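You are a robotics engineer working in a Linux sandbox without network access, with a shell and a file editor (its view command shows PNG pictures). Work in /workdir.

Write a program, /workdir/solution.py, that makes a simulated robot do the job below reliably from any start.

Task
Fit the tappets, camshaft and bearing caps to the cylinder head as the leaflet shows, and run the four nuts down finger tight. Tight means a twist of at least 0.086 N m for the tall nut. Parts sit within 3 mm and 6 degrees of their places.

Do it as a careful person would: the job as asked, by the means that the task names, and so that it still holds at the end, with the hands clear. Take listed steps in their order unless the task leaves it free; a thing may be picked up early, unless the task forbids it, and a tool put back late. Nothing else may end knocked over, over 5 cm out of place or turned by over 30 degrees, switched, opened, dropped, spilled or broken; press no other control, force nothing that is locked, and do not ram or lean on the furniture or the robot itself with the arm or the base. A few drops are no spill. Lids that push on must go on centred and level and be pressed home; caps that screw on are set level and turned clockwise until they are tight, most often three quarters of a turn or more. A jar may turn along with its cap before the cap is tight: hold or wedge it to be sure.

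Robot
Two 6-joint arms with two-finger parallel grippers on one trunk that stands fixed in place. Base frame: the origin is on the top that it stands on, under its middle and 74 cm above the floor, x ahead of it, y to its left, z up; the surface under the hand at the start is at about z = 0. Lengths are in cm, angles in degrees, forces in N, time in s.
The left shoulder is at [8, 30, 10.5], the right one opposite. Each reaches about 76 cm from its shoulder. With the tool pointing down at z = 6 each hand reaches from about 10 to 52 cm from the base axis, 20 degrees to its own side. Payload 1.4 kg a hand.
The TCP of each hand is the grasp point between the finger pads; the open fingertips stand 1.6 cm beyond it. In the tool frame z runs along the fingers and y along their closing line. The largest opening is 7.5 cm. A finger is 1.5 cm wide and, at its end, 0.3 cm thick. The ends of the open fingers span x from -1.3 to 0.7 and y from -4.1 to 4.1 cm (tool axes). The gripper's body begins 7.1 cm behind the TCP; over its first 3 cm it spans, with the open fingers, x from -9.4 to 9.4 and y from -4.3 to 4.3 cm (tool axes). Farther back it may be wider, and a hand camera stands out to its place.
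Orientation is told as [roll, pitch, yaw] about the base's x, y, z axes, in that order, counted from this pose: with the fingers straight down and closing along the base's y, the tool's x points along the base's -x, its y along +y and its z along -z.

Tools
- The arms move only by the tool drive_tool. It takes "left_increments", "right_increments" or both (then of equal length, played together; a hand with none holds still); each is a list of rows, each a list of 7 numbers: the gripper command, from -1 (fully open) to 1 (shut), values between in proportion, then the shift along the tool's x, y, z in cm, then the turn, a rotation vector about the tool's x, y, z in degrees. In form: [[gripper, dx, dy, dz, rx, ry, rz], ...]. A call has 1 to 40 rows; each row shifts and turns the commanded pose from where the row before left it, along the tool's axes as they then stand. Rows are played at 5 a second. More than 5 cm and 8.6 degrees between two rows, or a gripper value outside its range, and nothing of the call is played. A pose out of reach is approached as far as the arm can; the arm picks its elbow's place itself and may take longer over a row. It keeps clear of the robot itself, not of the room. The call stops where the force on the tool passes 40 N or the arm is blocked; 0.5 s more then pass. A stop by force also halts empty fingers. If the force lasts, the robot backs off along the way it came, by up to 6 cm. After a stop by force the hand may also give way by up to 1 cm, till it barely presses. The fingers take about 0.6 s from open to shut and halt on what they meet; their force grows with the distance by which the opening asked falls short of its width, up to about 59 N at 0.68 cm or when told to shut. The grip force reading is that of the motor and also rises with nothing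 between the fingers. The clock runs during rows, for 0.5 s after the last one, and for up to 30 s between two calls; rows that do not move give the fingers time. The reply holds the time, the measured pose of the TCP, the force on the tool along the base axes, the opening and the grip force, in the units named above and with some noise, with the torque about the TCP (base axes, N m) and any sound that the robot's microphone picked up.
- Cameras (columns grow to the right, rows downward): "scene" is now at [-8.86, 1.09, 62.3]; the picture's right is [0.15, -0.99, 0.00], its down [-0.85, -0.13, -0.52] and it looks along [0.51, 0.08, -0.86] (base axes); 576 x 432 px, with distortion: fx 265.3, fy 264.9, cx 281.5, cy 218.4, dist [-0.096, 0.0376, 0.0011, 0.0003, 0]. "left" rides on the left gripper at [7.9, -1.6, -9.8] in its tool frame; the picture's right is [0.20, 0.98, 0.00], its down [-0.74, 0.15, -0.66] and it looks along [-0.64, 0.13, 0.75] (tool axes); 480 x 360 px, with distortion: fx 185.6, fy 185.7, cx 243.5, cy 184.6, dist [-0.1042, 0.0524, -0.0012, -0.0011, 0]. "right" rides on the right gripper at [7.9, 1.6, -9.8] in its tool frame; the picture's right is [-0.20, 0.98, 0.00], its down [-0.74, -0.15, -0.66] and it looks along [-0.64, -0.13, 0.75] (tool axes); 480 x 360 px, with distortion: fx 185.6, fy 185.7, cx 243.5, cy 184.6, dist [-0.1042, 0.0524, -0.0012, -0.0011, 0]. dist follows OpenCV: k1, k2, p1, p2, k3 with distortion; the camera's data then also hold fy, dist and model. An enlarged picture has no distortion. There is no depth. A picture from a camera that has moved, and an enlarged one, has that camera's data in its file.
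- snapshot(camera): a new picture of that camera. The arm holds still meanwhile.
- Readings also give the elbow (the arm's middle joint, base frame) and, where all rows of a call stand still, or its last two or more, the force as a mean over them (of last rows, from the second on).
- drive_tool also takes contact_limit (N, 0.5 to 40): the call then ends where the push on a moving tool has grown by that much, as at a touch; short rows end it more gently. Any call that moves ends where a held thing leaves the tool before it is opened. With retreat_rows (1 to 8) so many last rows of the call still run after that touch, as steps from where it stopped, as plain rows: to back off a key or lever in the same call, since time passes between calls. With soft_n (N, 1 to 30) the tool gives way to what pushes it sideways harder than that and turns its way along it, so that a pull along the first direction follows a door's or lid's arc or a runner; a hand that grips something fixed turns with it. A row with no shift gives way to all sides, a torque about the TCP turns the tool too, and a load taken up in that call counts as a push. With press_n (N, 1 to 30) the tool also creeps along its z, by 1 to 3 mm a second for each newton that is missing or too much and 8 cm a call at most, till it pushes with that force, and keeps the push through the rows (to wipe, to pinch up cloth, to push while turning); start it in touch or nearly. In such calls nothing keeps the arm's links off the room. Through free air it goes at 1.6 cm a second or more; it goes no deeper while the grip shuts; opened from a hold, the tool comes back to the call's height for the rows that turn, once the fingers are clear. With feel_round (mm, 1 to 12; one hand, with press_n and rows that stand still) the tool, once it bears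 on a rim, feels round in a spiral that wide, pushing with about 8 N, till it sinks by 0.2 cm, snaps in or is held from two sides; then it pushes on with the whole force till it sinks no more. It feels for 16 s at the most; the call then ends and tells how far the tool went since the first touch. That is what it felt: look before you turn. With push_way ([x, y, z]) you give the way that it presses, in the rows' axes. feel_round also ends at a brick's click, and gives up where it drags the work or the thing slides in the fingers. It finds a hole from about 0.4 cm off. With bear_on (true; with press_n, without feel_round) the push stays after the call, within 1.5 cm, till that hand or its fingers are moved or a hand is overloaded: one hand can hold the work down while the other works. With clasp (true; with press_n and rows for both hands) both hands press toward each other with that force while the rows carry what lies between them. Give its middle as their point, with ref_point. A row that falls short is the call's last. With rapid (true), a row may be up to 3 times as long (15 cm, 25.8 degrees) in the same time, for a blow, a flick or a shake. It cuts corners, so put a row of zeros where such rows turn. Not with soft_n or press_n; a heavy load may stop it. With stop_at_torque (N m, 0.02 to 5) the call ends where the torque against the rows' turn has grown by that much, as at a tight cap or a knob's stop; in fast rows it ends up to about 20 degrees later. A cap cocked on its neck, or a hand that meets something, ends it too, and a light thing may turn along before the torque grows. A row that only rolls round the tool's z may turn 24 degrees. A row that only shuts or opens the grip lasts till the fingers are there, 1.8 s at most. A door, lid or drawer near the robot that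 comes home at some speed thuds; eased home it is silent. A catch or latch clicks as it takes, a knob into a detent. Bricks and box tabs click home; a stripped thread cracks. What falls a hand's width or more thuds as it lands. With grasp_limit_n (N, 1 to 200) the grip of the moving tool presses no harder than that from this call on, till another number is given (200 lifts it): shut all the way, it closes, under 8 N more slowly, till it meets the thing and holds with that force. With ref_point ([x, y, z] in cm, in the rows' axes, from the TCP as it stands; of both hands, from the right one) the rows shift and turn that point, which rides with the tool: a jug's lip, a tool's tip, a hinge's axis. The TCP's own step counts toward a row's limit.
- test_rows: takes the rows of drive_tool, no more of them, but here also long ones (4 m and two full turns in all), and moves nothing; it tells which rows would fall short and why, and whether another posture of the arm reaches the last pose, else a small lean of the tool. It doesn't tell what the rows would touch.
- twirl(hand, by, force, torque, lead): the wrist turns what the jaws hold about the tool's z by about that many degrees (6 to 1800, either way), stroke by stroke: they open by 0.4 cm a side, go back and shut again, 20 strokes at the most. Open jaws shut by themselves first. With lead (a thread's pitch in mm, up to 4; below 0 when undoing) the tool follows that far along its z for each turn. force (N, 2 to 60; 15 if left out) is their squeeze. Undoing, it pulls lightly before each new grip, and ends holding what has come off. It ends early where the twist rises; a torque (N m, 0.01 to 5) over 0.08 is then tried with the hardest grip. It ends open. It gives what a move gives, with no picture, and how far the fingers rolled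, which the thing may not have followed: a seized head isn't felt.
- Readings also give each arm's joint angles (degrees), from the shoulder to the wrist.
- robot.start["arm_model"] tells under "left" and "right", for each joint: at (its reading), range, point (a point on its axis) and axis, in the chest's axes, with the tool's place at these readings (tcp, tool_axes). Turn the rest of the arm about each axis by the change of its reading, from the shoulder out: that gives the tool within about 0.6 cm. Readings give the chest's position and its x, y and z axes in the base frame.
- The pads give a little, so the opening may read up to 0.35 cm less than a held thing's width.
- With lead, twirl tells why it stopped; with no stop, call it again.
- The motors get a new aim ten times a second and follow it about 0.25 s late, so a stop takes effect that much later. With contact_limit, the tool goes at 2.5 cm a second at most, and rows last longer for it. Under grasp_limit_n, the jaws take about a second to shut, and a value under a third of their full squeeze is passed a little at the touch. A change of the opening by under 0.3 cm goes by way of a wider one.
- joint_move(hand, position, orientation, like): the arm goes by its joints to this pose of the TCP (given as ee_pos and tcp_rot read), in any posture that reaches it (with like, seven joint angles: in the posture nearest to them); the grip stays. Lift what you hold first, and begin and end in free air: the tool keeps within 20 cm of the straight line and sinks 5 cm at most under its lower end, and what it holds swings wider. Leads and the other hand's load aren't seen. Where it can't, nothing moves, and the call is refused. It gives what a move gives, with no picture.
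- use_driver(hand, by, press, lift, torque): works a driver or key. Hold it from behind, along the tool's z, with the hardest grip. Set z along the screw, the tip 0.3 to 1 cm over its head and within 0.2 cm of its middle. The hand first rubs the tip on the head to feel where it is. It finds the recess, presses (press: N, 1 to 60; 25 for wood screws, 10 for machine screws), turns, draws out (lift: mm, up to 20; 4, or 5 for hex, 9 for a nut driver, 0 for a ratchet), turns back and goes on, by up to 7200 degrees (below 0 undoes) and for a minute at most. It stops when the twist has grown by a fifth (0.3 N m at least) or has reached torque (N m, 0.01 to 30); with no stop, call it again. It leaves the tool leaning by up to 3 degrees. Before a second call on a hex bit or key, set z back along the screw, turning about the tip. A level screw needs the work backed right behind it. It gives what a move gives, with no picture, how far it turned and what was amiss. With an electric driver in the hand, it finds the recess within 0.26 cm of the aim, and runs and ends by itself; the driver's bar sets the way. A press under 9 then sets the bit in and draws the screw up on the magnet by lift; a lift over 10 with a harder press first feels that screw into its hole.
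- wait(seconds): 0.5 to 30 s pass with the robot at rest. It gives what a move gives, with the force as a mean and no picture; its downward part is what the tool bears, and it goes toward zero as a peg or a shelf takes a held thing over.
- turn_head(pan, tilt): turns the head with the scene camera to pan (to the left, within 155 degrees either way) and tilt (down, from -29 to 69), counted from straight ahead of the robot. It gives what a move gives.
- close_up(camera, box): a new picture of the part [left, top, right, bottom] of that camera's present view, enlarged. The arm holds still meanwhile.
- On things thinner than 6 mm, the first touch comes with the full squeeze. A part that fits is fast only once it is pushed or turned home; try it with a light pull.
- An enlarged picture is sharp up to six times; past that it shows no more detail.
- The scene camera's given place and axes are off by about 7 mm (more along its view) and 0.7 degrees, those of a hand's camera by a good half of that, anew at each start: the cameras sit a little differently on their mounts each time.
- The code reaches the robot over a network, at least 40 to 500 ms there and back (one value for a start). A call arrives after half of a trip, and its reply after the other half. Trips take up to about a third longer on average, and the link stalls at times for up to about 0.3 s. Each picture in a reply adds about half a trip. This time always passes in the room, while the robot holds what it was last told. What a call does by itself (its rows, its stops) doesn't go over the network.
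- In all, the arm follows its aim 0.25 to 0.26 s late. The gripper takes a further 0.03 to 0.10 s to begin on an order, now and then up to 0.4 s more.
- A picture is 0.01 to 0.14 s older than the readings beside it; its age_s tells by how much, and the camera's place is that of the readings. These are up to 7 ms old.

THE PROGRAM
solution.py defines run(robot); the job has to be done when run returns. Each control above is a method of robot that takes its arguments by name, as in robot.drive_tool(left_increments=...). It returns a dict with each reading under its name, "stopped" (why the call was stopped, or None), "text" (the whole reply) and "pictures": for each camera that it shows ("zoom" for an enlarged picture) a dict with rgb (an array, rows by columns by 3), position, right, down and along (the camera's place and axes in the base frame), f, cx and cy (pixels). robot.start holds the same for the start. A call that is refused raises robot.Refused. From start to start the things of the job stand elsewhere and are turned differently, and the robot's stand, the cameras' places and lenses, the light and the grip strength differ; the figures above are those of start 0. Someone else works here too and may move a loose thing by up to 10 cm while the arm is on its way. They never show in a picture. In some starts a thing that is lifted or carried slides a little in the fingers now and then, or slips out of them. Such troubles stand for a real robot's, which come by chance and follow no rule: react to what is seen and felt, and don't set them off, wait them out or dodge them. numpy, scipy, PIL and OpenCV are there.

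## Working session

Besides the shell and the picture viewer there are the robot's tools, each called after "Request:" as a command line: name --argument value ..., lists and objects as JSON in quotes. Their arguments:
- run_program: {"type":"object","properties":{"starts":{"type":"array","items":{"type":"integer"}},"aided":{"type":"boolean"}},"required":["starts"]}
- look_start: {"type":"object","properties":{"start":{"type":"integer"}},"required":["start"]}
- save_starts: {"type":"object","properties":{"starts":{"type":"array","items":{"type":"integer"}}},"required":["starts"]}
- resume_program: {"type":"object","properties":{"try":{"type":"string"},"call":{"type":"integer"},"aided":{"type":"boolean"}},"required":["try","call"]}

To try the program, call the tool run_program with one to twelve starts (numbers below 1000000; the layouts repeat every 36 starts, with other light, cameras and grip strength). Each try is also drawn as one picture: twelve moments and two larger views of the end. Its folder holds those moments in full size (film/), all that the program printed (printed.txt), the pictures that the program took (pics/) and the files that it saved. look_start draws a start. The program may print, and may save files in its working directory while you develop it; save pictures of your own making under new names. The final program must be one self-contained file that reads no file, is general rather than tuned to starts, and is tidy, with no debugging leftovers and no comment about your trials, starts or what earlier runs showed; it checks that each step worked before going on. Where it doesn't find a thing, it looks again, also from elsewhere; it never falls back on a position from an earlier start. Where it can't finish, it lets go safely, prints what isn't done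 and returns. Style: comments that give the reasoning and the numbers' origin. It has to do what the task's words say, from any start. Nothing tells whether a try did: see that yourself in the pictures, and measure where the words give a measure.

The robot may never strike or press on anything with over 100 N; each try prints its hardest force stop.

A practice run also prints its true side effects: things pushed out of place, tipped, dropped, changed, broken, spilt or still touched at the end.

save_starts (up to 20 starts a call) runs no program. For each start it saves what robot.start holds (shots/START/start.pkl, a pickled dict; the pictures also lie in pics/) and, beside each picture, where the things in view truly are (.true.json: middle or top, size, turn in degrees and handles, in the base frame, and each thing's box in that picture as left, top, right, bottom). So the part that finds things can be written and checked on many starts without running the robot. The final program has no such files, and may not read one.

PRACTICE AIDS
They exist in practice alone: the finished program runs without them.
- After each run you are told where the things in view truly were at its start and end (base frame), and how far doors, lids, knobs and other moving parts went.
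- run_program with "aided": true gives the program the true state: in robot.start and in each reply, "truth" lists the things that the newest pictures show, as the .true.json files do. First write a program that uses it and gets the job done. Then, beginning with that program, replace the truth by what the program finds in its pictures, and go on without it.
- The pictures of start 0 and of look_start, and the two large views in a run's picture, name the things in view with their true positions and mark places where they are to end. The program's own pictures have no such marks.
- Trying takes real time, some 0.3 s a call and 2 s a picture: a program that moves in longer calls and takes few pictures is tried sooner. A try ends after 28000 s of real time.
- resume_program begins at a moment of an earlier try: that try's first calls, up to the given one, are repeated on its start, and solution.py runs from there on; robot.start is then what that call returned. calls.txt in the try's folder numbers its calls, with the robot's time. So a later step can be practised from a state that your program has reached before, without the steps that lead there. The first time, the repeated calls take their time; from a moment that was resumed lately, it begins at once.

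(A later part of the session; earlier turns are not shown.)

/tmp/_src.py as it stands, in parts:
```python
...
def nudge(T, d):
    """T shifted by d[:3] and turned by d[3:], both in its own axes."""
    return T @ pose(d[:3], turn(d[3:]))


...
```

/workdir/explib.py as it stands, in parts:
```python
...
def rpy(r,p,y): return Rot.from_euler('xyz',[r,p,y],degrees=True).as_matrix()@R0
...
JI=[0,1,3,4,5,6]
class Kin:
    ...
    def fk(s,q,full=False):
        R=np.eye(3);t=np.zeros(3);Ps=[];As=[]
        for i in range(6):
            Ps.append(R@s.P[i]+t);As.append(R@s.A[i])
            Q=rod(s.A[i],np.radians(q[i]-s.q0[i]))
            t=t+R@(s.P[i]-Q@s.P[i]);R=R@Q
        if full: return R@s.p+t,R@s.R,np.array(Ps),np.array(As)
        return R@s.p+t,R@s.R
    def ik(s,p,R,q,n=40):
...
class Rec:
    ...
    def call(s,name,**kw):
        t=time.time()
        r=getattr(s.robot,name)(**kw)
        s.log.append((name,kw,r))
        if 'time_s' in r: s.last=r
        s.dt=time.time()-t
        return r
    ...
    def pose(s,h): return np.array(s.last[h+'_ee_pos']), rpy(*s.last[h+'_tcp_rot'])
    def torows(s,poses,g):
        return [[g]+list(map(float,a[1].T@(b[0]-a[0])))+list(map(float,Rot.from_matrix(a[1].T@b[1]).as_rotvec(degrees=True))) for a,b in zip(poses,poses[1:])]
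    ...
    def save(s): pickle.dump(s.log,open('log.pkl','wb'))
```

View /workdir/v/a.png

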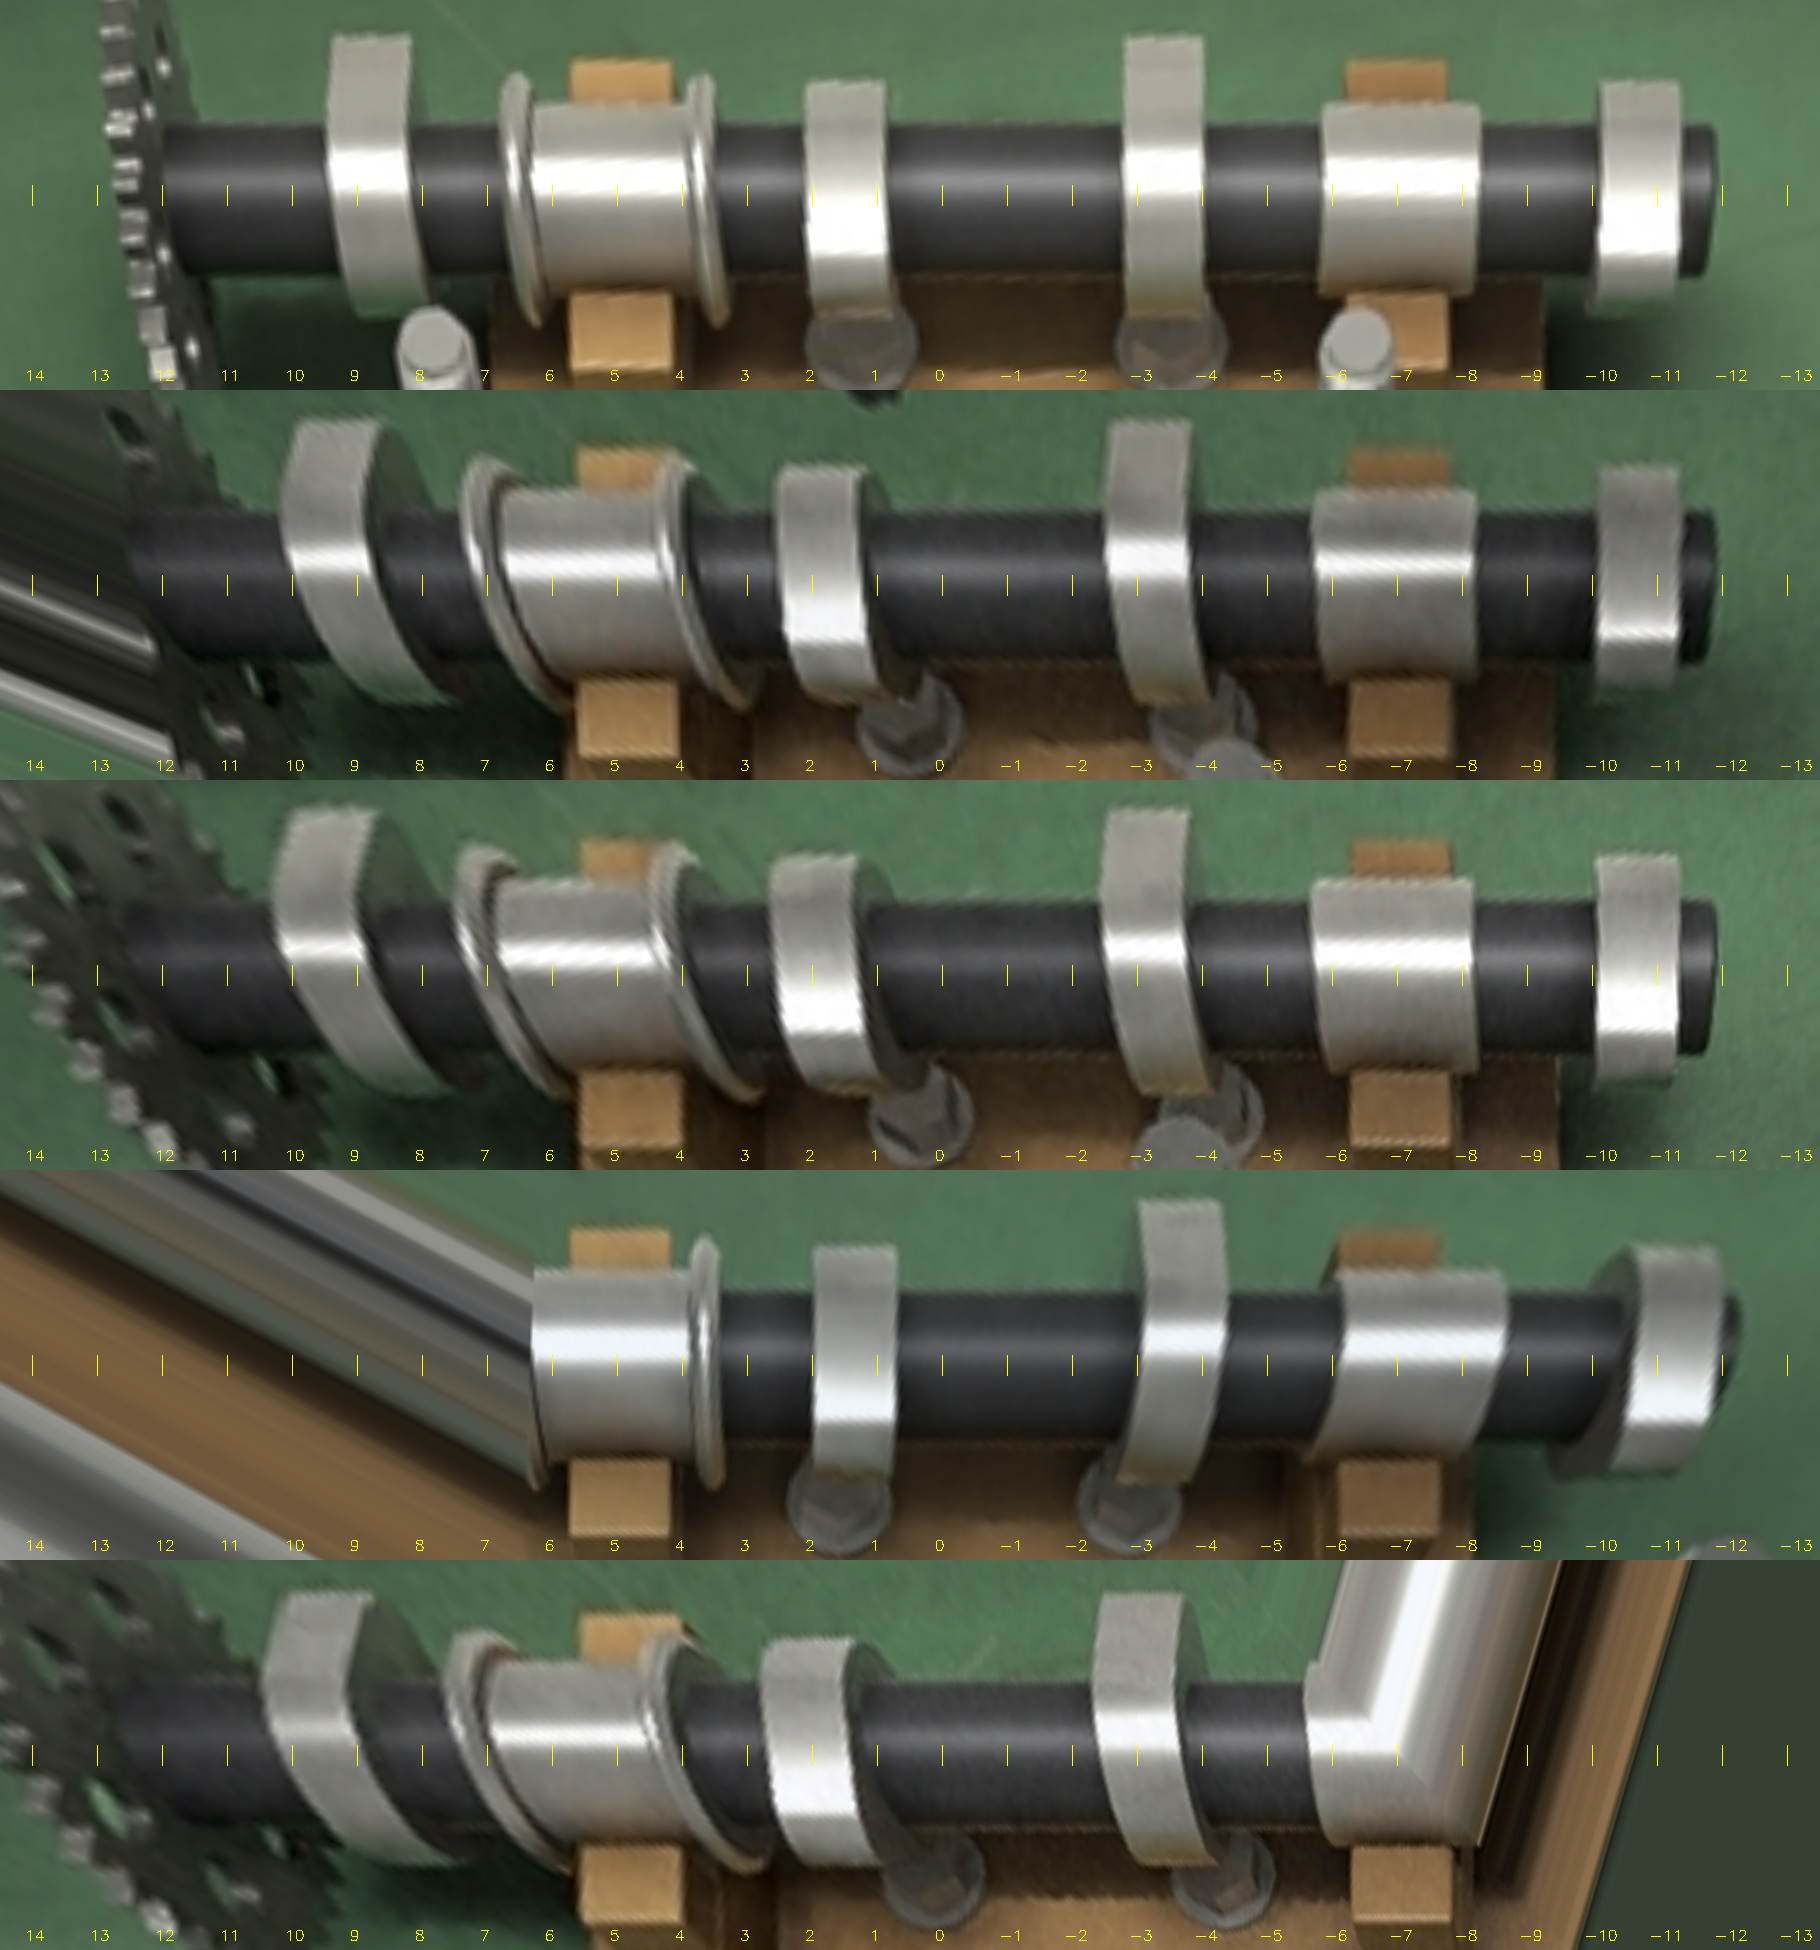

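```bash
cd /workdir; cat > fric0.py <<'EOF'
from parfit import *
from explib import Kin, JI, rpy
for run in ('003_start0','004_start0'):
  L=pickle.load(open(f'runs/{run}/log.pkl','rb'))
  for h in ('right','left')[:1]:
    k=Kin(L[0][2],h); st=L[0][2]; cmd=pose(st[h+'_ee_pos'],rpy(*st[h+'_tcp_rot'])); qc=k.q0; qm=k.q0
    for n,kw,r in L[:17 if '003' in run else None]:
        if n=='drive_tool' and h+'_increments' in kw:
            for row in kw[h+'_increments']:
                cmd=nudge(cmd,np.r_[row[1:4],np.radians(row[4:])]); q1=qc; qc,_=k.ik(cmd[:3,3],cmd[:3,:3],qc)
            q=k.ik(np.array(r[h+'_ee_pos']),rpy(*r[h+'_tcp_rot']),np.array(r[h+'_joint angles'])[JI])[0]
            p,R,P,A=k.fk(q,True); J=np.r_[np.cross(A,p-P).T/100,A.T]; tau=J.T@np.r_[r[h+'_contact_force'],r[h+'_moment']]
            print('last dq',qc-q1,'cmd-q',qc-q,'-tau',-tau); qm=q
EOF
python3 fric0.py
```

```text
last dq [ 2.77 -0.44 -1.02  1.18  0.15  2.94] cmd-q [ 0.32 -1.05 -0.62  0.32  0.39  0.22] -tau [ 0.02 -0.17  0.98  1.12  0.03 -0.09]
last dq [0. 0. 0. 0. 0. 0.] cmd-q [ 0.14 -1.   -0.51  0.26  0.36  0.15] -tau [ 0.03 -0.58 -0.21  0.29 -0.08  0.05]
last dq [0. 0. 0. 0. 0. 0.] cmd-q [ 0.15 -1.03 -0.44  0.22  0.36  0.15] -tau [ 0.14 -0.3   0.06  0.33 -0.1   0.05]
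last dq [0. 0. 0. 0. 0. 0.] cmd-q [ 0.14 -0.94 -0.53  0.31  0.33  0.14] -tau [ 0.26 -0.57 -0.16  0.3  -0.16  0.03]
last dq [ 0.15  0.07 -0.1   0.03 -0.    0.15] cmd-q [ 0.27 -0.88 -0.59  0.31  0.33  0.28] -tau [ 0.17 -0.45  0.07  0.46 -0.1   0.  ]
last dq [ 0.15  0.07 -0.1   0.03  0.    0.15] cmd-q [ 0.28 -0.91 -0.47  0.23  0.33  0.39] -tau [-0.12 -0.56 -0.69 -0.18  0.    0.08]
last dq [ 0.15  0.07 -0.1   0.03  0.    0.15] cmd-q [ 0.27 -0.82 -0.05  0.04  0.35  0.37] -tau [ 0.16 -0.69 -0.68 -0.07 -0.18  0.11]
last dq [ 0.15  0.07 -0.1   0.03  0.    0.15] cmd-q [ 0.2  -0.68 -0.23  0.17  0.32  0.3 ] -tau [-0.09 -0.22 -0.34 -0.15  0.01  0.08]
last dq [ 0.15  0.07 -0.1   0.03  0.    0.15] cmd-q [ 0.36 -0.57 -0.36  0.22  0.42  0.46] -tau [ 0.3  -0.45 -0.21  0.18 -0.18  0.08]
last dq [ 0.15  0.07 -0.1   0.03  0.    0.15] cmd-q [ 0.22 -0.55 -0.41  0.25  0.42  0.32] -tau [-0.07 -0.47 -0.31  0.09  0.05  0.04]
last dq [-0.15 -0.07  0.1  -0.03  0.   -0.15] cmd-q [ 0.14 -0.62 -0.29  0.2   0.42  0.24] -tau [ 0.07 -0.44 -0.29  0.13 -0.01  0.  ]
last dq [-0.15 -0.07  0.1  -0.03 -0.   -0.15] cmd-q [ 0.09 -0.65 -0.2   0.14  0.42  0.09] -tau [-0.04 -0.37 -0.19  0.14  0.04  0.03]
last dq [-0.15 -0.07  0.1  -0.03 -0.   -0.15] cmd-q [-0.06 -0.65 -0.16  0.2   0.39 -0.06] -tau [ 0.21 -0.16  0.6   0.74 -0.05 -0.03]
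last dq [-0.15 -0.07  0.1  -0.03 -0.   -0.15] cmd-q [-0.12 -0.67 -0.18  0.24  0.39 -0.22] -tau [-0.09 -0.03  0.4   0.45  0.09 -0.01]
last dq [-0.15 -0.07  0.1  -0.03 -0.   -0.15] cmd-q [-0.23 -0.72 -0.11  0.22  0.39 -0.33] -tau [-0.04 -0.04  0.65  0.7   0.09 -0.06]
last dq [-0.15 -0.07  0.1  -0.03 -0.   -0.15] cmd-q [-0.29 -0.88  0.13  0.14  0.39 -0.39] -tau [-0.08 -0.16  0.63  0.77  0.15 -0.14]
last dq [ 2.79 -5.26  3.02 -0.52 -0.01  3.  ] cmd-q [ 0.24 -0.23 -0.15 -0.01 -0.01  0.26] -tau [ 0.28  0.8   2.12  1.19 -0.14  0.02]
last dq [ 3.84  2.61 -3.   -0.08 -0.09  3.85] cmd-q [ 0.26  0.63 -0.5  -0.05 -0.17  0.24] -tau [ 0.03 -0.2  -0.43 -0.3  -0.09  0.1 ]
last dq [ 1.5   2.16 -3.05  0.12  0.11 -6.02] cmd-q [ 0.11  1.13 -1.26  0.21  0.02 -0.21] -tau [ 0.01 -1.84 -3.74 -3.27  0.05 -0.02]
last dq [ 1.47 -0.26  0.13  0.14  0.28 -6.13] cmd-q [ 0.19 -0.6  -0.21  0.07  0.32 -0.48] -tau [ 0.05 -1.75 -2.48 -1.75  0.16 -0.29]
last dq [-1.19 -0.19  0.2  -0.74 -0.28  6.36] cmd-q [-0.08 -1.02  0.21 -0.43 -0.12  0.62] -tau [-0.63 -0.5  -0.45 -0.21  0.14  0.04]
last dq [ 2.42 -1.15  2.17  2.09  0.16  2.64] cmd-q [ 0.13 -0.66  0.08  0.69  0.2   0.07] -tau [ 0.52  1.17  3.06  2.64  0.05 -0.33]
last dq [ 0.21 -0.16  0.5   0.13  0.15 -7.34] cmd-q [ 0.19 -0.79  0.65  0.07  0.38 -0.4 ] -tau [ 0.41 -0.42 -0.74 -0.44 -0.05 -0.17]
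last dq [-0.08  1.11 -1.86 -1.48 -0.08  7.36] cmd-q [-0.08  0.67 -0.77 -0.31 -0.19  0.46] -tau [ 0.27 -2.3  -3.79 -3.1  -0.1   0.05]
last dq [-1.25 -0.85  1.59  0.74 -0.18  6.36] cmd-q [-0.35 -0.7   0.47  0.01 -0.35  0.01] -tau [ 0.43  1.48  3.44  2.57  0.07 -0.37]
last dq [ 2.28 -0.18 -0.6   0.41  0.07 -5.26] cmd-q [ 0.3  -1.04 -0.02 -0.03  0.07 -0.41] -tau [ 0.09 -1.49 -2.41 -1.45 -0.14  0.09]
last dq [-4.23 -1.77  2.05 -0.04 -0.01 -1.59] cmd-q [-0.03 -0.32  0.2  -0.15 -0.05 -0.28] -tau [-0.    0.74  2.26  1.41  0.09 -0.2 ]
last dq [-4.81  0.79  1.8  -0.06  0.26 -4.78] cmd-q [-0.29  1.15 -0.35 -0.07  0.11 -0.57] -tau [ 0.01  0.58  0.75 -0.04  0.01 -0.05]
```

```bash
cd /workdir; cat > e4.py <<'EOF'
def run(robot):
    np.set_printoptions(precision=2,suppress=True,linewidth=200,floatmode='fixed',sign=' ')
    b=Rec(robot); h='right'; k=b.k[h]; rng=np.random.default_rng(0)
    st={'qc':k.ik(*b.pose(h),k.q0)[0]}
    def qm(): return k.ik(*b.pose(h),b.q(h))[0]
    def play(qs,**kw):
        rows=b.torows([k.fk(q) for q in [st['qc']]+list(qs)],-1); st['qc']=np.array(qs[-1])
        return b.call('drive_tool',right_increments=rows,**kw)
    q1=k.ik(np.array([28,-12,13.]),rpy(0,0,45),k.q0)[0]
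    try:
        play([st['qc']+(q1-st['qc'])*(i+1)/12 for i in range(12)])
        print('A'); q0=qm(); off=st['qc']-q0
        stp=np.array([0.05,0.12,0.1,0.06,0.07,0.08])
        for sg,n in ((-1,22),(1,30),(-1,26)):
            for i in range(n):
                qa=qm(); play([st['qc']+sg*stp]); print(sg,'cmd-q',st['qc']-qm(),'moved',qm()-qa)
        print('B dither')
        amp=np.array([0.5,1.5,1.1,0.6,0.7,0.8])
        for i in range(10):
            qt=q1+rng.normal(0,0.7,6); n=8 if i<5 else 14
            play([qt+amp*(-1)**j*(1-j/n) for j in range(n)]+[qt]); print('cmd-q',qt-qm(),k.fk(qm())[0]-k.fk(qt)[0],b.dt)
        print('C steps')
        for i in range(24):
            qa=qm(); d=rng.choice([-1,1],6)*rng.uniform(0.3,3,6); n=1 if i<12 else 5
            qt=np.clip(qa+d,q1-4,q1+3); qc=st['qc']
            play([qc+(qt-qc)*(j+1)/n for j in range(n)]); print('asked',qt-qa,'lag',(qt-qm())*np.sign(qt-qa))
    finally:
        b.save()
EOF
cat explib.py e4.py > solution.py
```

```text
(no output)
```

Request:
run_program --starts '[0,1]'

```text
start 0: the program crashed; ended at 87 s after 80 calls; force stops 0; side effects: none; picture: runs/006_start0/film.png
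truly, at the start (base frame, cm): small black tappet middle [30.5, -31.6, 1.3], turned 115.0 degrees; large bright tappet middle [40.4, -19.7, 1.3], turned 8.0 degrees; small black tappet middle [45.5, 30.3, 1.3], turned -165.0 degrees; bearing cap middle [16.4, 13.5, 0.9], turned 9.0 degrees; bearing cap middle [44.7, -34.1, 0.9], turned -100.0 degrees; camshaft middle [44.0, 5.7, 3.7], turned -90.0 degrees; tall nut middle [33.2, 26.0, 0.7], turned 112.0 degrees; tall nut middle [21.5, 31.1, 0.7], turned -91.0 degrees; tall nut middle [37.2, -14.6, 0.7], turned -3.0 degrees; tall nut middle [17.3, -1.7, 0.7], turned 81.0 degrees; leaflet middle [61.8, 1.2, 13.3], turned -87.0 degrees
truly, at the end (base frame, cm): small black tappet middle [30.5, -31.6, 1.3], turned 115.0 degrees; large bright tappet middle [40.4, -19.7, 1.3], turned 8.0 degrees; large bright tappet middle [22.6, 41.3, 1.3], turned -161.0 degrees; small black tappet middle [45.5, 30.3, 1.3], turned -165.0 degrees; bearing cap middle [16.4, 13.5, 0.9], turned 9.0 degrees; bearing cap middle [44.7, -34.1, 0.9], turned -100.0 degrees; camshaft middle [44.0, 5.7, 3.7], turned -90.0 degrees; tall nut middle [33.2, 26.0, 0.7], turned 112.0 degrees; tall nut middle [21.5, 31.1, 0.7], turned -91.0 degrees; tall nut middle [37.2, -14.6, 0.7], turned -3.0 degrees; tall nut middle [17.3, -1.7, 0.7], turned 81.0 degrees; leaflet middle [61.8, 1.2, 13.3], turned -87.0 degrees
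1 cmd-q [ 0.00 -0.67 -0.36 -0.23 -0.10 -0.36] moved [-0.02  0.04 -0.04  0.02 -0.10 -0.02]
-1 cmd-q [-0.07 -0.73 -0.41 -0.21 -0.15 -0.16] moved [ 0.02 -0.06 -0.05 -0.08 -0.01 -0.28]
-1 cmd-q [-0.17 -0.89 -0.12 -0.31 -0.30 -0.29] moved [ 0.06  0.03 -0.39  0.05  0.07  0.06]
-1 cmd-q [-0.14 -1.02 -0.18 -0.40 -0.37 -0.39] moved [-0.09  0.01 -0.04  0.02 -0.00  0.01]
-1 cmd-q [-0.19 -0.79 -0.27 -0.42 -0.40 -0.27] moved [-0.00 -0.35 -0.01 -0.04 -0.04 -0.20]
-1 cmd-q [ 0.08 -0.87 -0.39 -0.34 -0.05 -0.13] moved [-0.32 -0.04  0.02 -0.14 -0.42 -0.22]
-1 cmd-q [ 0.03 -0.84 -0.36 -0.27 -0.19 -0.21] moved [-0.00 -0.15 -0.14 -0.12  0.06 -0.00]
-1 cmd-q [-0.04 -0.88 -0.24 -0.33 -0.33 -0.31] moved [ 0.03 -0.09 -0.22 -0.01  0.07  0.03]
-1 cmd-q [-0.08 -0.98 -0.12 -0.42 -0.38 -0.28] moved [-0.01 -0.02 -0.21  0.03 -0.02 -0.11]
-1 cmd-q [-0.06 -0.56 -0.26 -0.20 -0.27 -0.19] moved [-0.08 -0.54  0.03 -0.28 -0.18 -0.18]
-1 cmd-q [-0.06 -0.59 -0.33 -0.19 -0.21 -0.23] moved [-0.04 -0.09 -0.03 -0.07 -0.12 -0.04]
-1 cmd-q [-0.16 -0.81 -0.27 -0.41 -0.30 -0.35] moved [ 0.04  0.11 -0.16  0.15  0.01  0.04]
-1 cmd-q [-0.31 -0.54 -0.31 -0.30 -0.51 -0.54] moved [ 0.11 -0.40 -0.06 -0.16  0.15  0.11]
-1 cmd-q [-0.24 -0.54 -0.48 -0.22 -0.46 -0.50] moved [-0.12 -0.12  0.07 -0.14 -0.12 -0.12]
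-1 cmd-q [-0.24 -0.65 -0.26 -0.23 -0.47 -0.23] moved [-0.05 -0.01 -0.33 -0.05 -0.06 -0.35]
-1 cmd-q [-0.33 -0.74 -0.37 -0.19 -0.63 -0.35] moved [ 0.04 -0.02  0.02 -0.10  0.09  0.04]
-1 cmd-q [-0.14 -0.66 -0.41 -0.26 -0.26 -0.29] moved [-0.24 -0.20 -0.06  0.01 -0.44 -0.14]
B dither
Traceback (most recent call last):
  File "solution.py", line 125, in run
    play([qt+amp*(-1)**j*(1-j/n) for j in range(n)]+[qt]); print('cmd-q',qt-qm(),k.fk(qm())[0]-k.fk(qt)[0],b.dt)
    ~~~~^^^^^^^^^^^^^^^^^^^^^^^^^^^^^^^^^^^^^^^^^^^^^^^^^
  File "solution.py", line 112, in play
    return b.call('drive_tool',right_increments=rows,**kw)
           ~~~~~~^^^^^^^^^^^^^^^^^^^^^^^^^^^^^^^^^^^^^^^^^
  File "solution.py", line 47, in call
    r=getattr(s.robot,name)(**kw)
Refused: row 1 steps farther than a row can; nothing moved

start 1: the program crashed; ended at 92 s after 80 calls; force stops 0; side effects: none; picture: runs/006_start1/film.png
truly, at the start (base frame, cm): small black tappet middle [51.3, -20.8, 1.3], turned 50.0 degrees; large bright tappet middle [43.7, -16.5, 1.3], turned -149.0 degrees; small black tappet middle [44.3, 27.4, 1.3], turned -135.0 degrees; bearing cap middle [39.9, 39.3, 0.9], turned -166.0 degrees; bearing cap middle [13.8, -11.6, 0.9], turned 13.0 degrees; camshaft middle [44.0, 0.7, 3.7], turned -90.0 degrees; tall nut middle [32.0, 31.9, 0.7], turned -92.0 degrees; tall nut middle [15.6, 22.6, 0.7], turned 96.0 degrees; tall nut middle [19.4, -9.1, 0.7], turned 158.0 degrees; tall nut middle [14.3, -20.1, 0.7], turned 30.0 degrees; leaflet middle [63.3, 4.2, 13.3], turned -93.0 degrees
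truly, at the end (base frame, cm): small black tappet middle [51.3, -20.8, 1.3], turned 50.0 degrees; large bright tappet middle [43.7, -16.5, 1.3], turned -149.0 degrees; large bright tappet middle [20.5, 43.3, 1.3], turned 77.0 degrees; small black tappet middle [44.3, 27.4, 1.3], turned -135.0 degrees; bearing cap middle [39.9, 39.3, 0.9], turned -166.0 degrees; bearing cap middle [13.8, -11.6, 0.9], turned 13.0 degrees; camshaft middle [44.0, 0.7, 3.7], turned -90.0 degrees; tall nut middle [32.0, 31.9, 0.7], turned -92.0 degrees; tall nut middle [15.6, 22.6, 0.7], turned 96.0 degrees; tall nut middle [19.4, -9.1, 0.7], turned 158.0 degrees; tall nut middle [14.3, -20.1, 0.7], turned 30.0 degrees; leaflet middle [63.3, 4.2, 13.3], turned -93.0 degrees
1 cmd-q [-0.06 -0.75 -0.25 -0.17 -0.09 -0.12] moved [-0.02  0.00 -0.00  0.00  0.00 -0.22]
-1 cmd-q [-0.02 -0.82 -0.30 -0.23 -0.05 -0.21] moved [-0.09 -0.05 -0.05  0.01 -0.11  0.01]
-1 cmd-q [-0.07 -0.56 -0.37 -0.21 -0.08 -0.09] moved [-0.00 -0.38 -0.04 -0.08 -0.04 -0.20]
-1 cmd-q [-0.12 -0.68 -0.42 -0.31 -0.15 -0.17] moved [ 0.00  0.00 -0.05  0.05  0.00  0.00]
-1 cmd-q [-0.12 -0.65 -0.33 -0.21 -0.28 -0.30] moved [-0.05 -0.15 -0.19 -0.16  0.05  0.05]
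-1 cmd-q [-0.17 -0.77 -0.36 -0.34 -0.35 -0.38] moved [-0.00  0.00 -0.07  0.07 -0.00 -0.00]
-1 cmd-q [-0.17 -0.65 -0.44 -0.27 -0.38 -0.21] moved [-0.05 -0.25 -0.01 -0.14 -0.04 -0.25]
-1 cmd-q [-0.15 -0.80 -0.41 -0.43 -0.35 -0.32] moved [-0.07  0.03 -0.13  0.11 -0.10  0.03]
-1 cmd-q [-0.14 -0.58 -0.64 -0.22 -0.26 -0.14] moved [-0.05 -0.34  0.13 -0.28 -0.15 -0.25]
-1 cmd-q [-0.20 -0.74 -0.59 -0.29 -0.32 -0.23] moved [ 0.00  0.04 -0.15  0.01 -0.01  0.00]
-1 cmd-q [-0.22 -0.71 -0.07 -0.31 -0.41 -0.29] moved [-0.02 -0.14 -0.63 -0.04  0.02 -0.02]
-1 cmd-q [-0.24 -0.78 -0.12 -0.38 -0.37 -0.34] moved [-0.03 -0.05 -0.04  0.00 -0.11 -0.03]
-1 cmd-q [-0.23 -0.91 -0.19 -0.46 -0.45 -0.46] moved [-0.06  0.01 -0.03  0.02  0.00  0.04]
-1 cmd-q [-0.17 -0.74 -0.28 -0.52 -0.48 -0.32] moved [-0.12 -0.29 -0.00  0.00 -0.04 -0.22]
-1 cmd-q [-0.09 -0.60 -0.23 -0.32 -0.37 -0.38] moved [-0.12 -0.26 -0.16 -0.27 -0.17 -0.02]
-1 cmd-q [-0.14 -0.72 -0.33 -0.38 -0.44 -0.46] moved [ 0.00  0.00  0.00  0.00  0.00  0.00]
-1 cmd-q [-0.24 -0.75 -0.30 -0.44 -0.58 -0.39] moved [ 0.04 -0.08 -0.13  0.00  0.07 -0.15]
B dither
Traceback (most recent call last):
  File "solution.py", line 125, in run
    play([qt+amp*(-1)**j*(1-j/n) for j in range(n)]+[qt]); print('cmd-q',qt-qm(),k.fk(qm())[0]-k.fk(qt)[0],b.dt)
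    ~~~~^^^^^^^^^^^^^^^^^^^^^^^^^^^^^^^^^^^^^^^^^^^^^^^^^
  File "solution.py", line 112, in play
    return b.call('drive_tool',right_increments=rows,**kw)
           ~~~~~~^^^^^^^^^^^^^^^^^^^^^^^^^^^^^^^^^^^^^^^^^
  File "solution.py", line 47, in call
    r=getattr(s.robot,name)(**kw)
Refused: row 1 steps farther than a row can; nothing moved
```

```bash
cd /workdir; ls runs; cat runs/006_start0/printed.txt
```

```text
002_start0
003_start0
004_start0
005_start0
006_start0
006_start1
A
-1 cmd-q [ 0.26 -0.77  0.23 -0.19  0.40 -0.37] moved [ 0.11  0.11 -0.22  0.30  0.02  0.01]
-1 cmd-q [ 0.18 -0.79  0.06 -0.16  0.23 -0.38] moved [ 0.04 -0.10  0.08 -0.09  0.09 -0.06]
-1 cmd-q [ 0.32 -0.94  0.08 -0.33  0.26 -0.27] moved [-0.20  0.03 -0.12  0.11 -0.10 -0.20]
-1 cmd-q [ 0.26 -1.01 -0.06 -0.30  0.20 -0.16] moved [ 0.01 -0.05  0.04 -0.09 -0.01 -0.19]
-1 cmd-q [ 0.06 -0.89 -0.21 -0.32 -0.05 -0.29] moved [ 0.15 -0.24  0.05 -0.03  0.18  0.05]
-1 cmd-q [ 0.14 -0.75 -0.35 -0.13  0.02 -0.14] moved [-0.13 -0.27  0.04 -0.26 -0.15 -0.23]
-1 cmd-q [ 0.03 -0.81 -0.24 -0.25 -0.13 -0.18] moved [ 0.06 -0.06 -0.21  0.06  0.08 -0.04]
-1 cmd-q [-0.03 -0.79 -0.28  0.00 -0.15 -0.28] moved [ 0.01 -0.13 -0.05 -0.31 -0.05  0.01]
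-1 cmd-q [-0.02 -0.82 -0.42 -0.02 -0.21 -0.29] moved [-0.07 -0.10  0.04 -0.04 -0.01 -0.07]
-1 cmd-q [-0.16 -0.65 -0.39  0.01 -0.33 -0.36] moved [ 0.09 -0.29 -0.13 -0.09  0.05 -0.01]
-1 cmd-q [-0.09 -0.77 -0.44 -0.11 -0.30 -0.32] moved [-0.11  0.00 -0.05  0.06 -0.10 -0.11]
-1 cmd-q [-0.11 -0.91 -0.45 -0.14 -0.36 -0.37] moved [-0.03  0.02 -0.09 -0.03 -0.01 -0.03]
-1 cmd-q [-0.19 -0.63 -0.51 -0.13 -0.48 -0.38] moved [ 0.03 -0.40 -0.04 -0.07  0.05 -0.07]
-1 cmd-q [-0.10 -0.75 -0.38 -0.22 -0.53 -0.43] moved [-0.13 -0.00 -0.23  0.03 -0.02 -0.03]
-1 cmd-q [-0.15 -0.76 -0.34 -0.27 -0.15 -0.11] moved [-0.00 -0.11 -0.13 -0.01 -0.45 -0.40]
-1 cmd-q [-0.23 -0.72 -0.43 -0.21 -0.29 -0.22] moved [ 0.03 -0.17 -0.02 -0.12  0.07  0.03]
-1 cmd-q [-0.23 -0.84 -0.47 -0.32 -0.35 -0.25] moved [-0.05  0.01 -0.06  0.05 -0.00 -0.05]
-1 cmd-q [-0.12 -0.49 -0.62 -0.12 -0.15 -0.27] moved [-0.17 -0.47  0.05 -0.25 -0.28 -0.06]
-1 cmd-q [-0.15 -0.61 -0.60 -0.21 -0.21 -0.34] moved [-0.01 -0.00 -0.12  0.02 -0.01 -0.01]
-1 cmd-q [-0.19 -0.61 -0.50 -0.18 -0.33 -0.41] moved [-0.01 -0.12 -0.20 -0.09  0.06 -0.01]
-1 cmd-q [-0.05 -0.43 -0.59 -0.06 -0.32 -0.10] moved [-0.19 -0.31 -0.01 -0.18 -0.09 -0.38]
-1 cmd-q [-0.04 -0.48 -0.74 -0.04 -0.37 -0.12] moved [-0.07 -0.07  0.05 -0.08 -0.02 -0.07]
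1 cmd-q [ 0.04 -0.40 -0.49  0.01 -0.29 -0.02] moved [-0.02  0.04 -0.15  0.01 -0.01 -0.02]
1 cmd-q [ 0.05 -0.26 -0.44  0.10 -0.22  0.02] moved [ 0.04 -0.02  0.05 -0.03  0.00  0.04]
1 cmd-q [ 0.13 -0.19 -0.28  0.15 -0.15  0.14] moved [-0.03  0.05 -0.06  0.01 -0.00 -0.03]
1 cmd-q [ 0.06 -0.10 -0.20 -0.04 -0.11  0.20] moved [ 0.12  0.03  0.02  0.25  0.04  0.02]
1 cmd-q [ 0.11  0.10 -0.16  0.10 -0.03  0.27] moved [ 0.01 -0.08  0.06 -0.08 -0.01  0.01]
1 cmd-q [ 0.14  0.14 -0.00  0.08  0.03  0.34] moved [ 0.02  0.07 -0.06  0.08  0.01  0.02]
1 cmd-q [ 0.09  0.31  0.05 -0.06  0.15  0.12] moved [ 0.10 -0.04  0.05  0.20 -0.05  0.30]
1 cmd-q [ 0.18  0.35  0.20 -0.17  0.19  0.15] moved [-0.04  0.08 -0.05  0.17  0.03  0.05]
1 cmd-q [ 0.27  0.45  0.33 -0.12  0.27  0.26] moved [-0.04  0.02 -0.02  0.00 -0.00 -0.04]
1 cmd-q [ 0.20  0.61  0.18  0.05  0.32  0.32] moved [ 0.12 -0.05  0.25 -0.10  0.01  0.02]
1 cmd-q [ 0.17  0.70  0.27  0.09  0.08  0.32] moved [ 0.08  0.04  0.01  0.02  0.31  0.08]
1 cmd-q [ 0.41  0.71 -0.11  0.21  0.30  0.49] moved [-0.19  0.11  0.47 -0.06 -0.15 -0.09]
1 cmd-q [ 0.23  0.81 -0.28  0.38  0.24  0.45] moved [ 0.23  0.02  0.27 -0.11  0.13  0.12]
1 cmd-q [ 0.34  0.69 -0.19  0.29  0.35  0.19] moved [-0.06  0.24  0.01  0.15 -0.04  0.34]
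1 cmd-q [ 0.31  0.34 -0.06  0.21  0.16  0.29] moved [ 0.08  0.47 -0.03  0.14  0.26 -0.02]
1 cmd-q [ 0.30  0.46  0.03  0.27  0.23  0.41] moved [ 0.06 -0.01  0.01 -0.00 -0.00 -0.04]
1 cmd-q [ 0.27  0.62  0.12  0.40  0.31  0.42] moved [ 0.07 -0.04  0.01 -0.07 -0.01  0.07]
1 cmd-q [ 0.32  0.47  0.13  0.23  0.32  0.50] moved [-0.00  0.27  0.09  0.23  0.06 -0.00]
1 cmd-q [ 0.21  0.57  0.29  0.24  0.39  0.52] moved [ 0.16  0.01 -0.06  0.05  0.00  0.06]
1 cmd-q [ 0.30  0.44  0.40  0.05  0.50  0.34] moved [-0.04  0.26 -0.01  0.26 -0.04  0.26]
1 cmd-q [ 0.33  0.60  0.36  0.21  0.57  0.40] moved [ 0.02 -0.04  0.14 -0.10  0.00  0.02]
1 cmd-q [ 0.23  0.39  0.39 -0.01  0.37  0.23] moved [ 0.15  0.33  0.07  0.27  0.27  0.25]
1 cmd-q [ 0.24  0.53  0.37  0.15  0.44  0.27] moved [ 0.04 -0.02  0.12 -0.10  0.00  0.04]
1 cmd-q [ 0.13  0.66  0.37  0.21  0.30  0.39] moved [ 0.16 -0.01  0.10 -0.00  0.21 -0.04]
1 cmd-q [ 0.21  0.38  0.57  0.16  0.44  0.50] moved [-0.03  0.40 -0.10  0.11 -0.06 -0.03]
1 cmd-q [ 0.19  0.46  0.56  0.19  0.49  0.11] moved [ 0.07  0.05  0.11  0.04  0.02  0.47]
1 cmd-q [ 0.27  0.55  0.32  0.31  0.53  0.22] moved [-0.03  0.02  0.34 -0.07  0.02 -0.03]
1 cmd-q [ 0.20  0.45  0.35  0.28  0.47  0.28] moved [ 0.12  0.23  0.07  0.10  0.13  0.02]
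1 cmd-q [ 0.25  0.57  0.35  0.33  0.43  0.36] moved [-0.00 -0.01  0.09  0.00  0.11 -0.00]
1 cmd-q [ 0.29  0.54  0.45  0.24  0.58  0.43] moved [ 0.00  0.15  0.01  0.15 -0.07  0.00]
-1 cmd-q [ 0.22  0.36  0.38  0.11  0.50  0.33] moved [ 0.03  0.06 -0.03  0.07  0.01  0.03]
-1 cmd-q [ 0.10  0.27  0.24  0.18  0.24  0.18] moved [ 0.07 -0.03  0.03 -0.13  0.19  0.06]
-1 cmd-q [ 0.09  0.16  0.11  0.03  0.26  0.14] moved [-0.04 -0.01  0.03  0.09 -0.09 -0.04]
-1 cmd-q [ 0.15 -0.00  0.09 -0.06  0.19  0.07] moved [-0.11  0.04 -0.08  0.03  0.00 -0.01]
-1 cmd-q [ 0.05 -0.09 -0.04 -0.02  0.03 -0.06] moved [ 0.05 -0.04  0.03 -0.10  0.09  0.05]
-1 cmd-q [ 0.10 -0.25 -0.08 -0.20  0.05 -0.04] moved [-0.10  0.04 -0.06  0.12 -0.09 -0.10]
-1 cmd-q [ 0.14 -0.35 -0.19 -0.18 -0.01 -0.13] moved [-0.09 -0.02  0.01 -0.09 -0.01  0.01]
-1 cmd-q [-0.04 -0.46 -0.19 -0.14 -0.07 -0.14] moved [ 0.13 -0.01 -0.09 -0.10 -0.02 -0.07]
-1 cmd-q [ 0.03 -0.52 -0.31 -0.15 -0.13 -0.30] moved [-0.12 -0.06  0.01 -0.05 -0.01  0.08]
-1 cmd-q [ 0.00 -0.67 -0.36 -0.23 -0.10 -0.36] moved [-0.02  0.04 -0.04  0.02 -0.10 -0.02]
-1 cmd-q [-0.07 -0.73 -0.41 -0.21 -0.15 -0.16] moved [ 0.02 -0.06 -0.05 -0.08 -0.01 -0.28]
-1 cmd-q [-0.17 -0.89 -0.12 -0.31 -0.30 -0.29] moved [ 0.06  0.03 -0.39  0.05  0.07  0.06]
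-1 cmd-q [-0.14 -1.02 -0.18 -0.40 -0.37 -0.39] moved [-0.09  0.01 -0.04  0.02 -0.00  0.01]
-1 cmd-q [-0.19 -0.79 -0.27 -0.42 -0.40 -0.27] moved [-0.00 -0.35 -0.01 -0.04 -0.04 -0.20]
-1 cmd-q [ 0.08 -0.87 -0.39 -0.34 -0.05 -0.13] moved [-0.32 -0.04  0.02 -0.14 -0.42 -0.22]
-1 cmd-q [ 0.03 -0.84 -0.36 -0.27 -0.19 -0.21] moved [-0.00 -0.15 -0.14 -0.12  0.06 -0.00]
-1 cmd-q [-0.04 -0.88 -0.24 -0.33 -0.33 -0.31] moved [ 0.03 -0.09 -0.22 -0.01  0.07  0.03]
-1 cmd-q [-0.08 -0.98 -0.12 -0.42 -0.38 -0.28] moved [-0.01 -0.02 -0.21  0.03 -0.02 -0.11]
-1 cmd-q [-0.06 -0.56 -0.26 -0.20 -0.27 -0.19] moved [-0.08 -0.54  0.03 -0.28 -0.18 -0.18]
-1 cmd-q [-0.06 -0.59 -0.33 -0.19 -0.21 -0.23] moved [-0.04 -0.09 -0.03 -0.07 -0.12 -0.04]
-1 cmd-q [-0.16 -0.81 -0.27 -0.41 -0.30 -0.35] moved [ 0.04  0.11 -0.16  0.15  0.01  0.04]
-1 cmd-q [-0.31 -0.54 -0.31 -0.30 -0.51 -0.54] moved [ 0.11 -0.40 -0.06 -0.16  0.15  0.11]
-1 cmd-q [-0.24 -0.54 -0.48 -0.22 -0.46 -0.50] moved [-0.12 -0.12  0.07 -0.14 -0.12 -0.12]
-1 cmd-q [-0.24 -0.65 -0.26 -0.23 -0.47 -0.23] moved [-0.05 -0.01 -0.33 -0.05 -0.06 -0.35]
-1 cmd-q [-0.33 -0.74 -0.37 -0.19 -0.63 -0.35] moved [ 0.04 -0.02  0.02 -0.10  0.09  0.04]
-1 cmd-q [-0.14 -0.66 -0.41 -0.26 -0.26 -0.29] moved [-0.24 -0.20 -0.06  0.01 -0.44 -0.14]
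B dither
Traceback (most recent call last):
  File "solution.py", line 125, in run
    play([qt+amp*(-1)**j*(1-j/n) for j in range(n)]+[qt]); print('cmd-q',qt-qm(),k.fk(qm())[0]-k.fk(qt)[0],b.dt)
    ~~~~^^^^^^^^^^^^^^^^^^^^^^^^^^^^^^^^^^^^^^^^^^^^^^^^^
  File "solution.py", line 112, in play
    return b.call('drive_tool',right_increments=rows,**kw)
           ~~~~~~^^^^^^^^^^^^^^^^^^^^^^^^^^^^^^^^^^^^^^^^^
  File "solution.py", line 47, in call
    r=getattr(s.robot,name)(**kw)
Refused: row 1 steps farther than a row can; nothing moved
```

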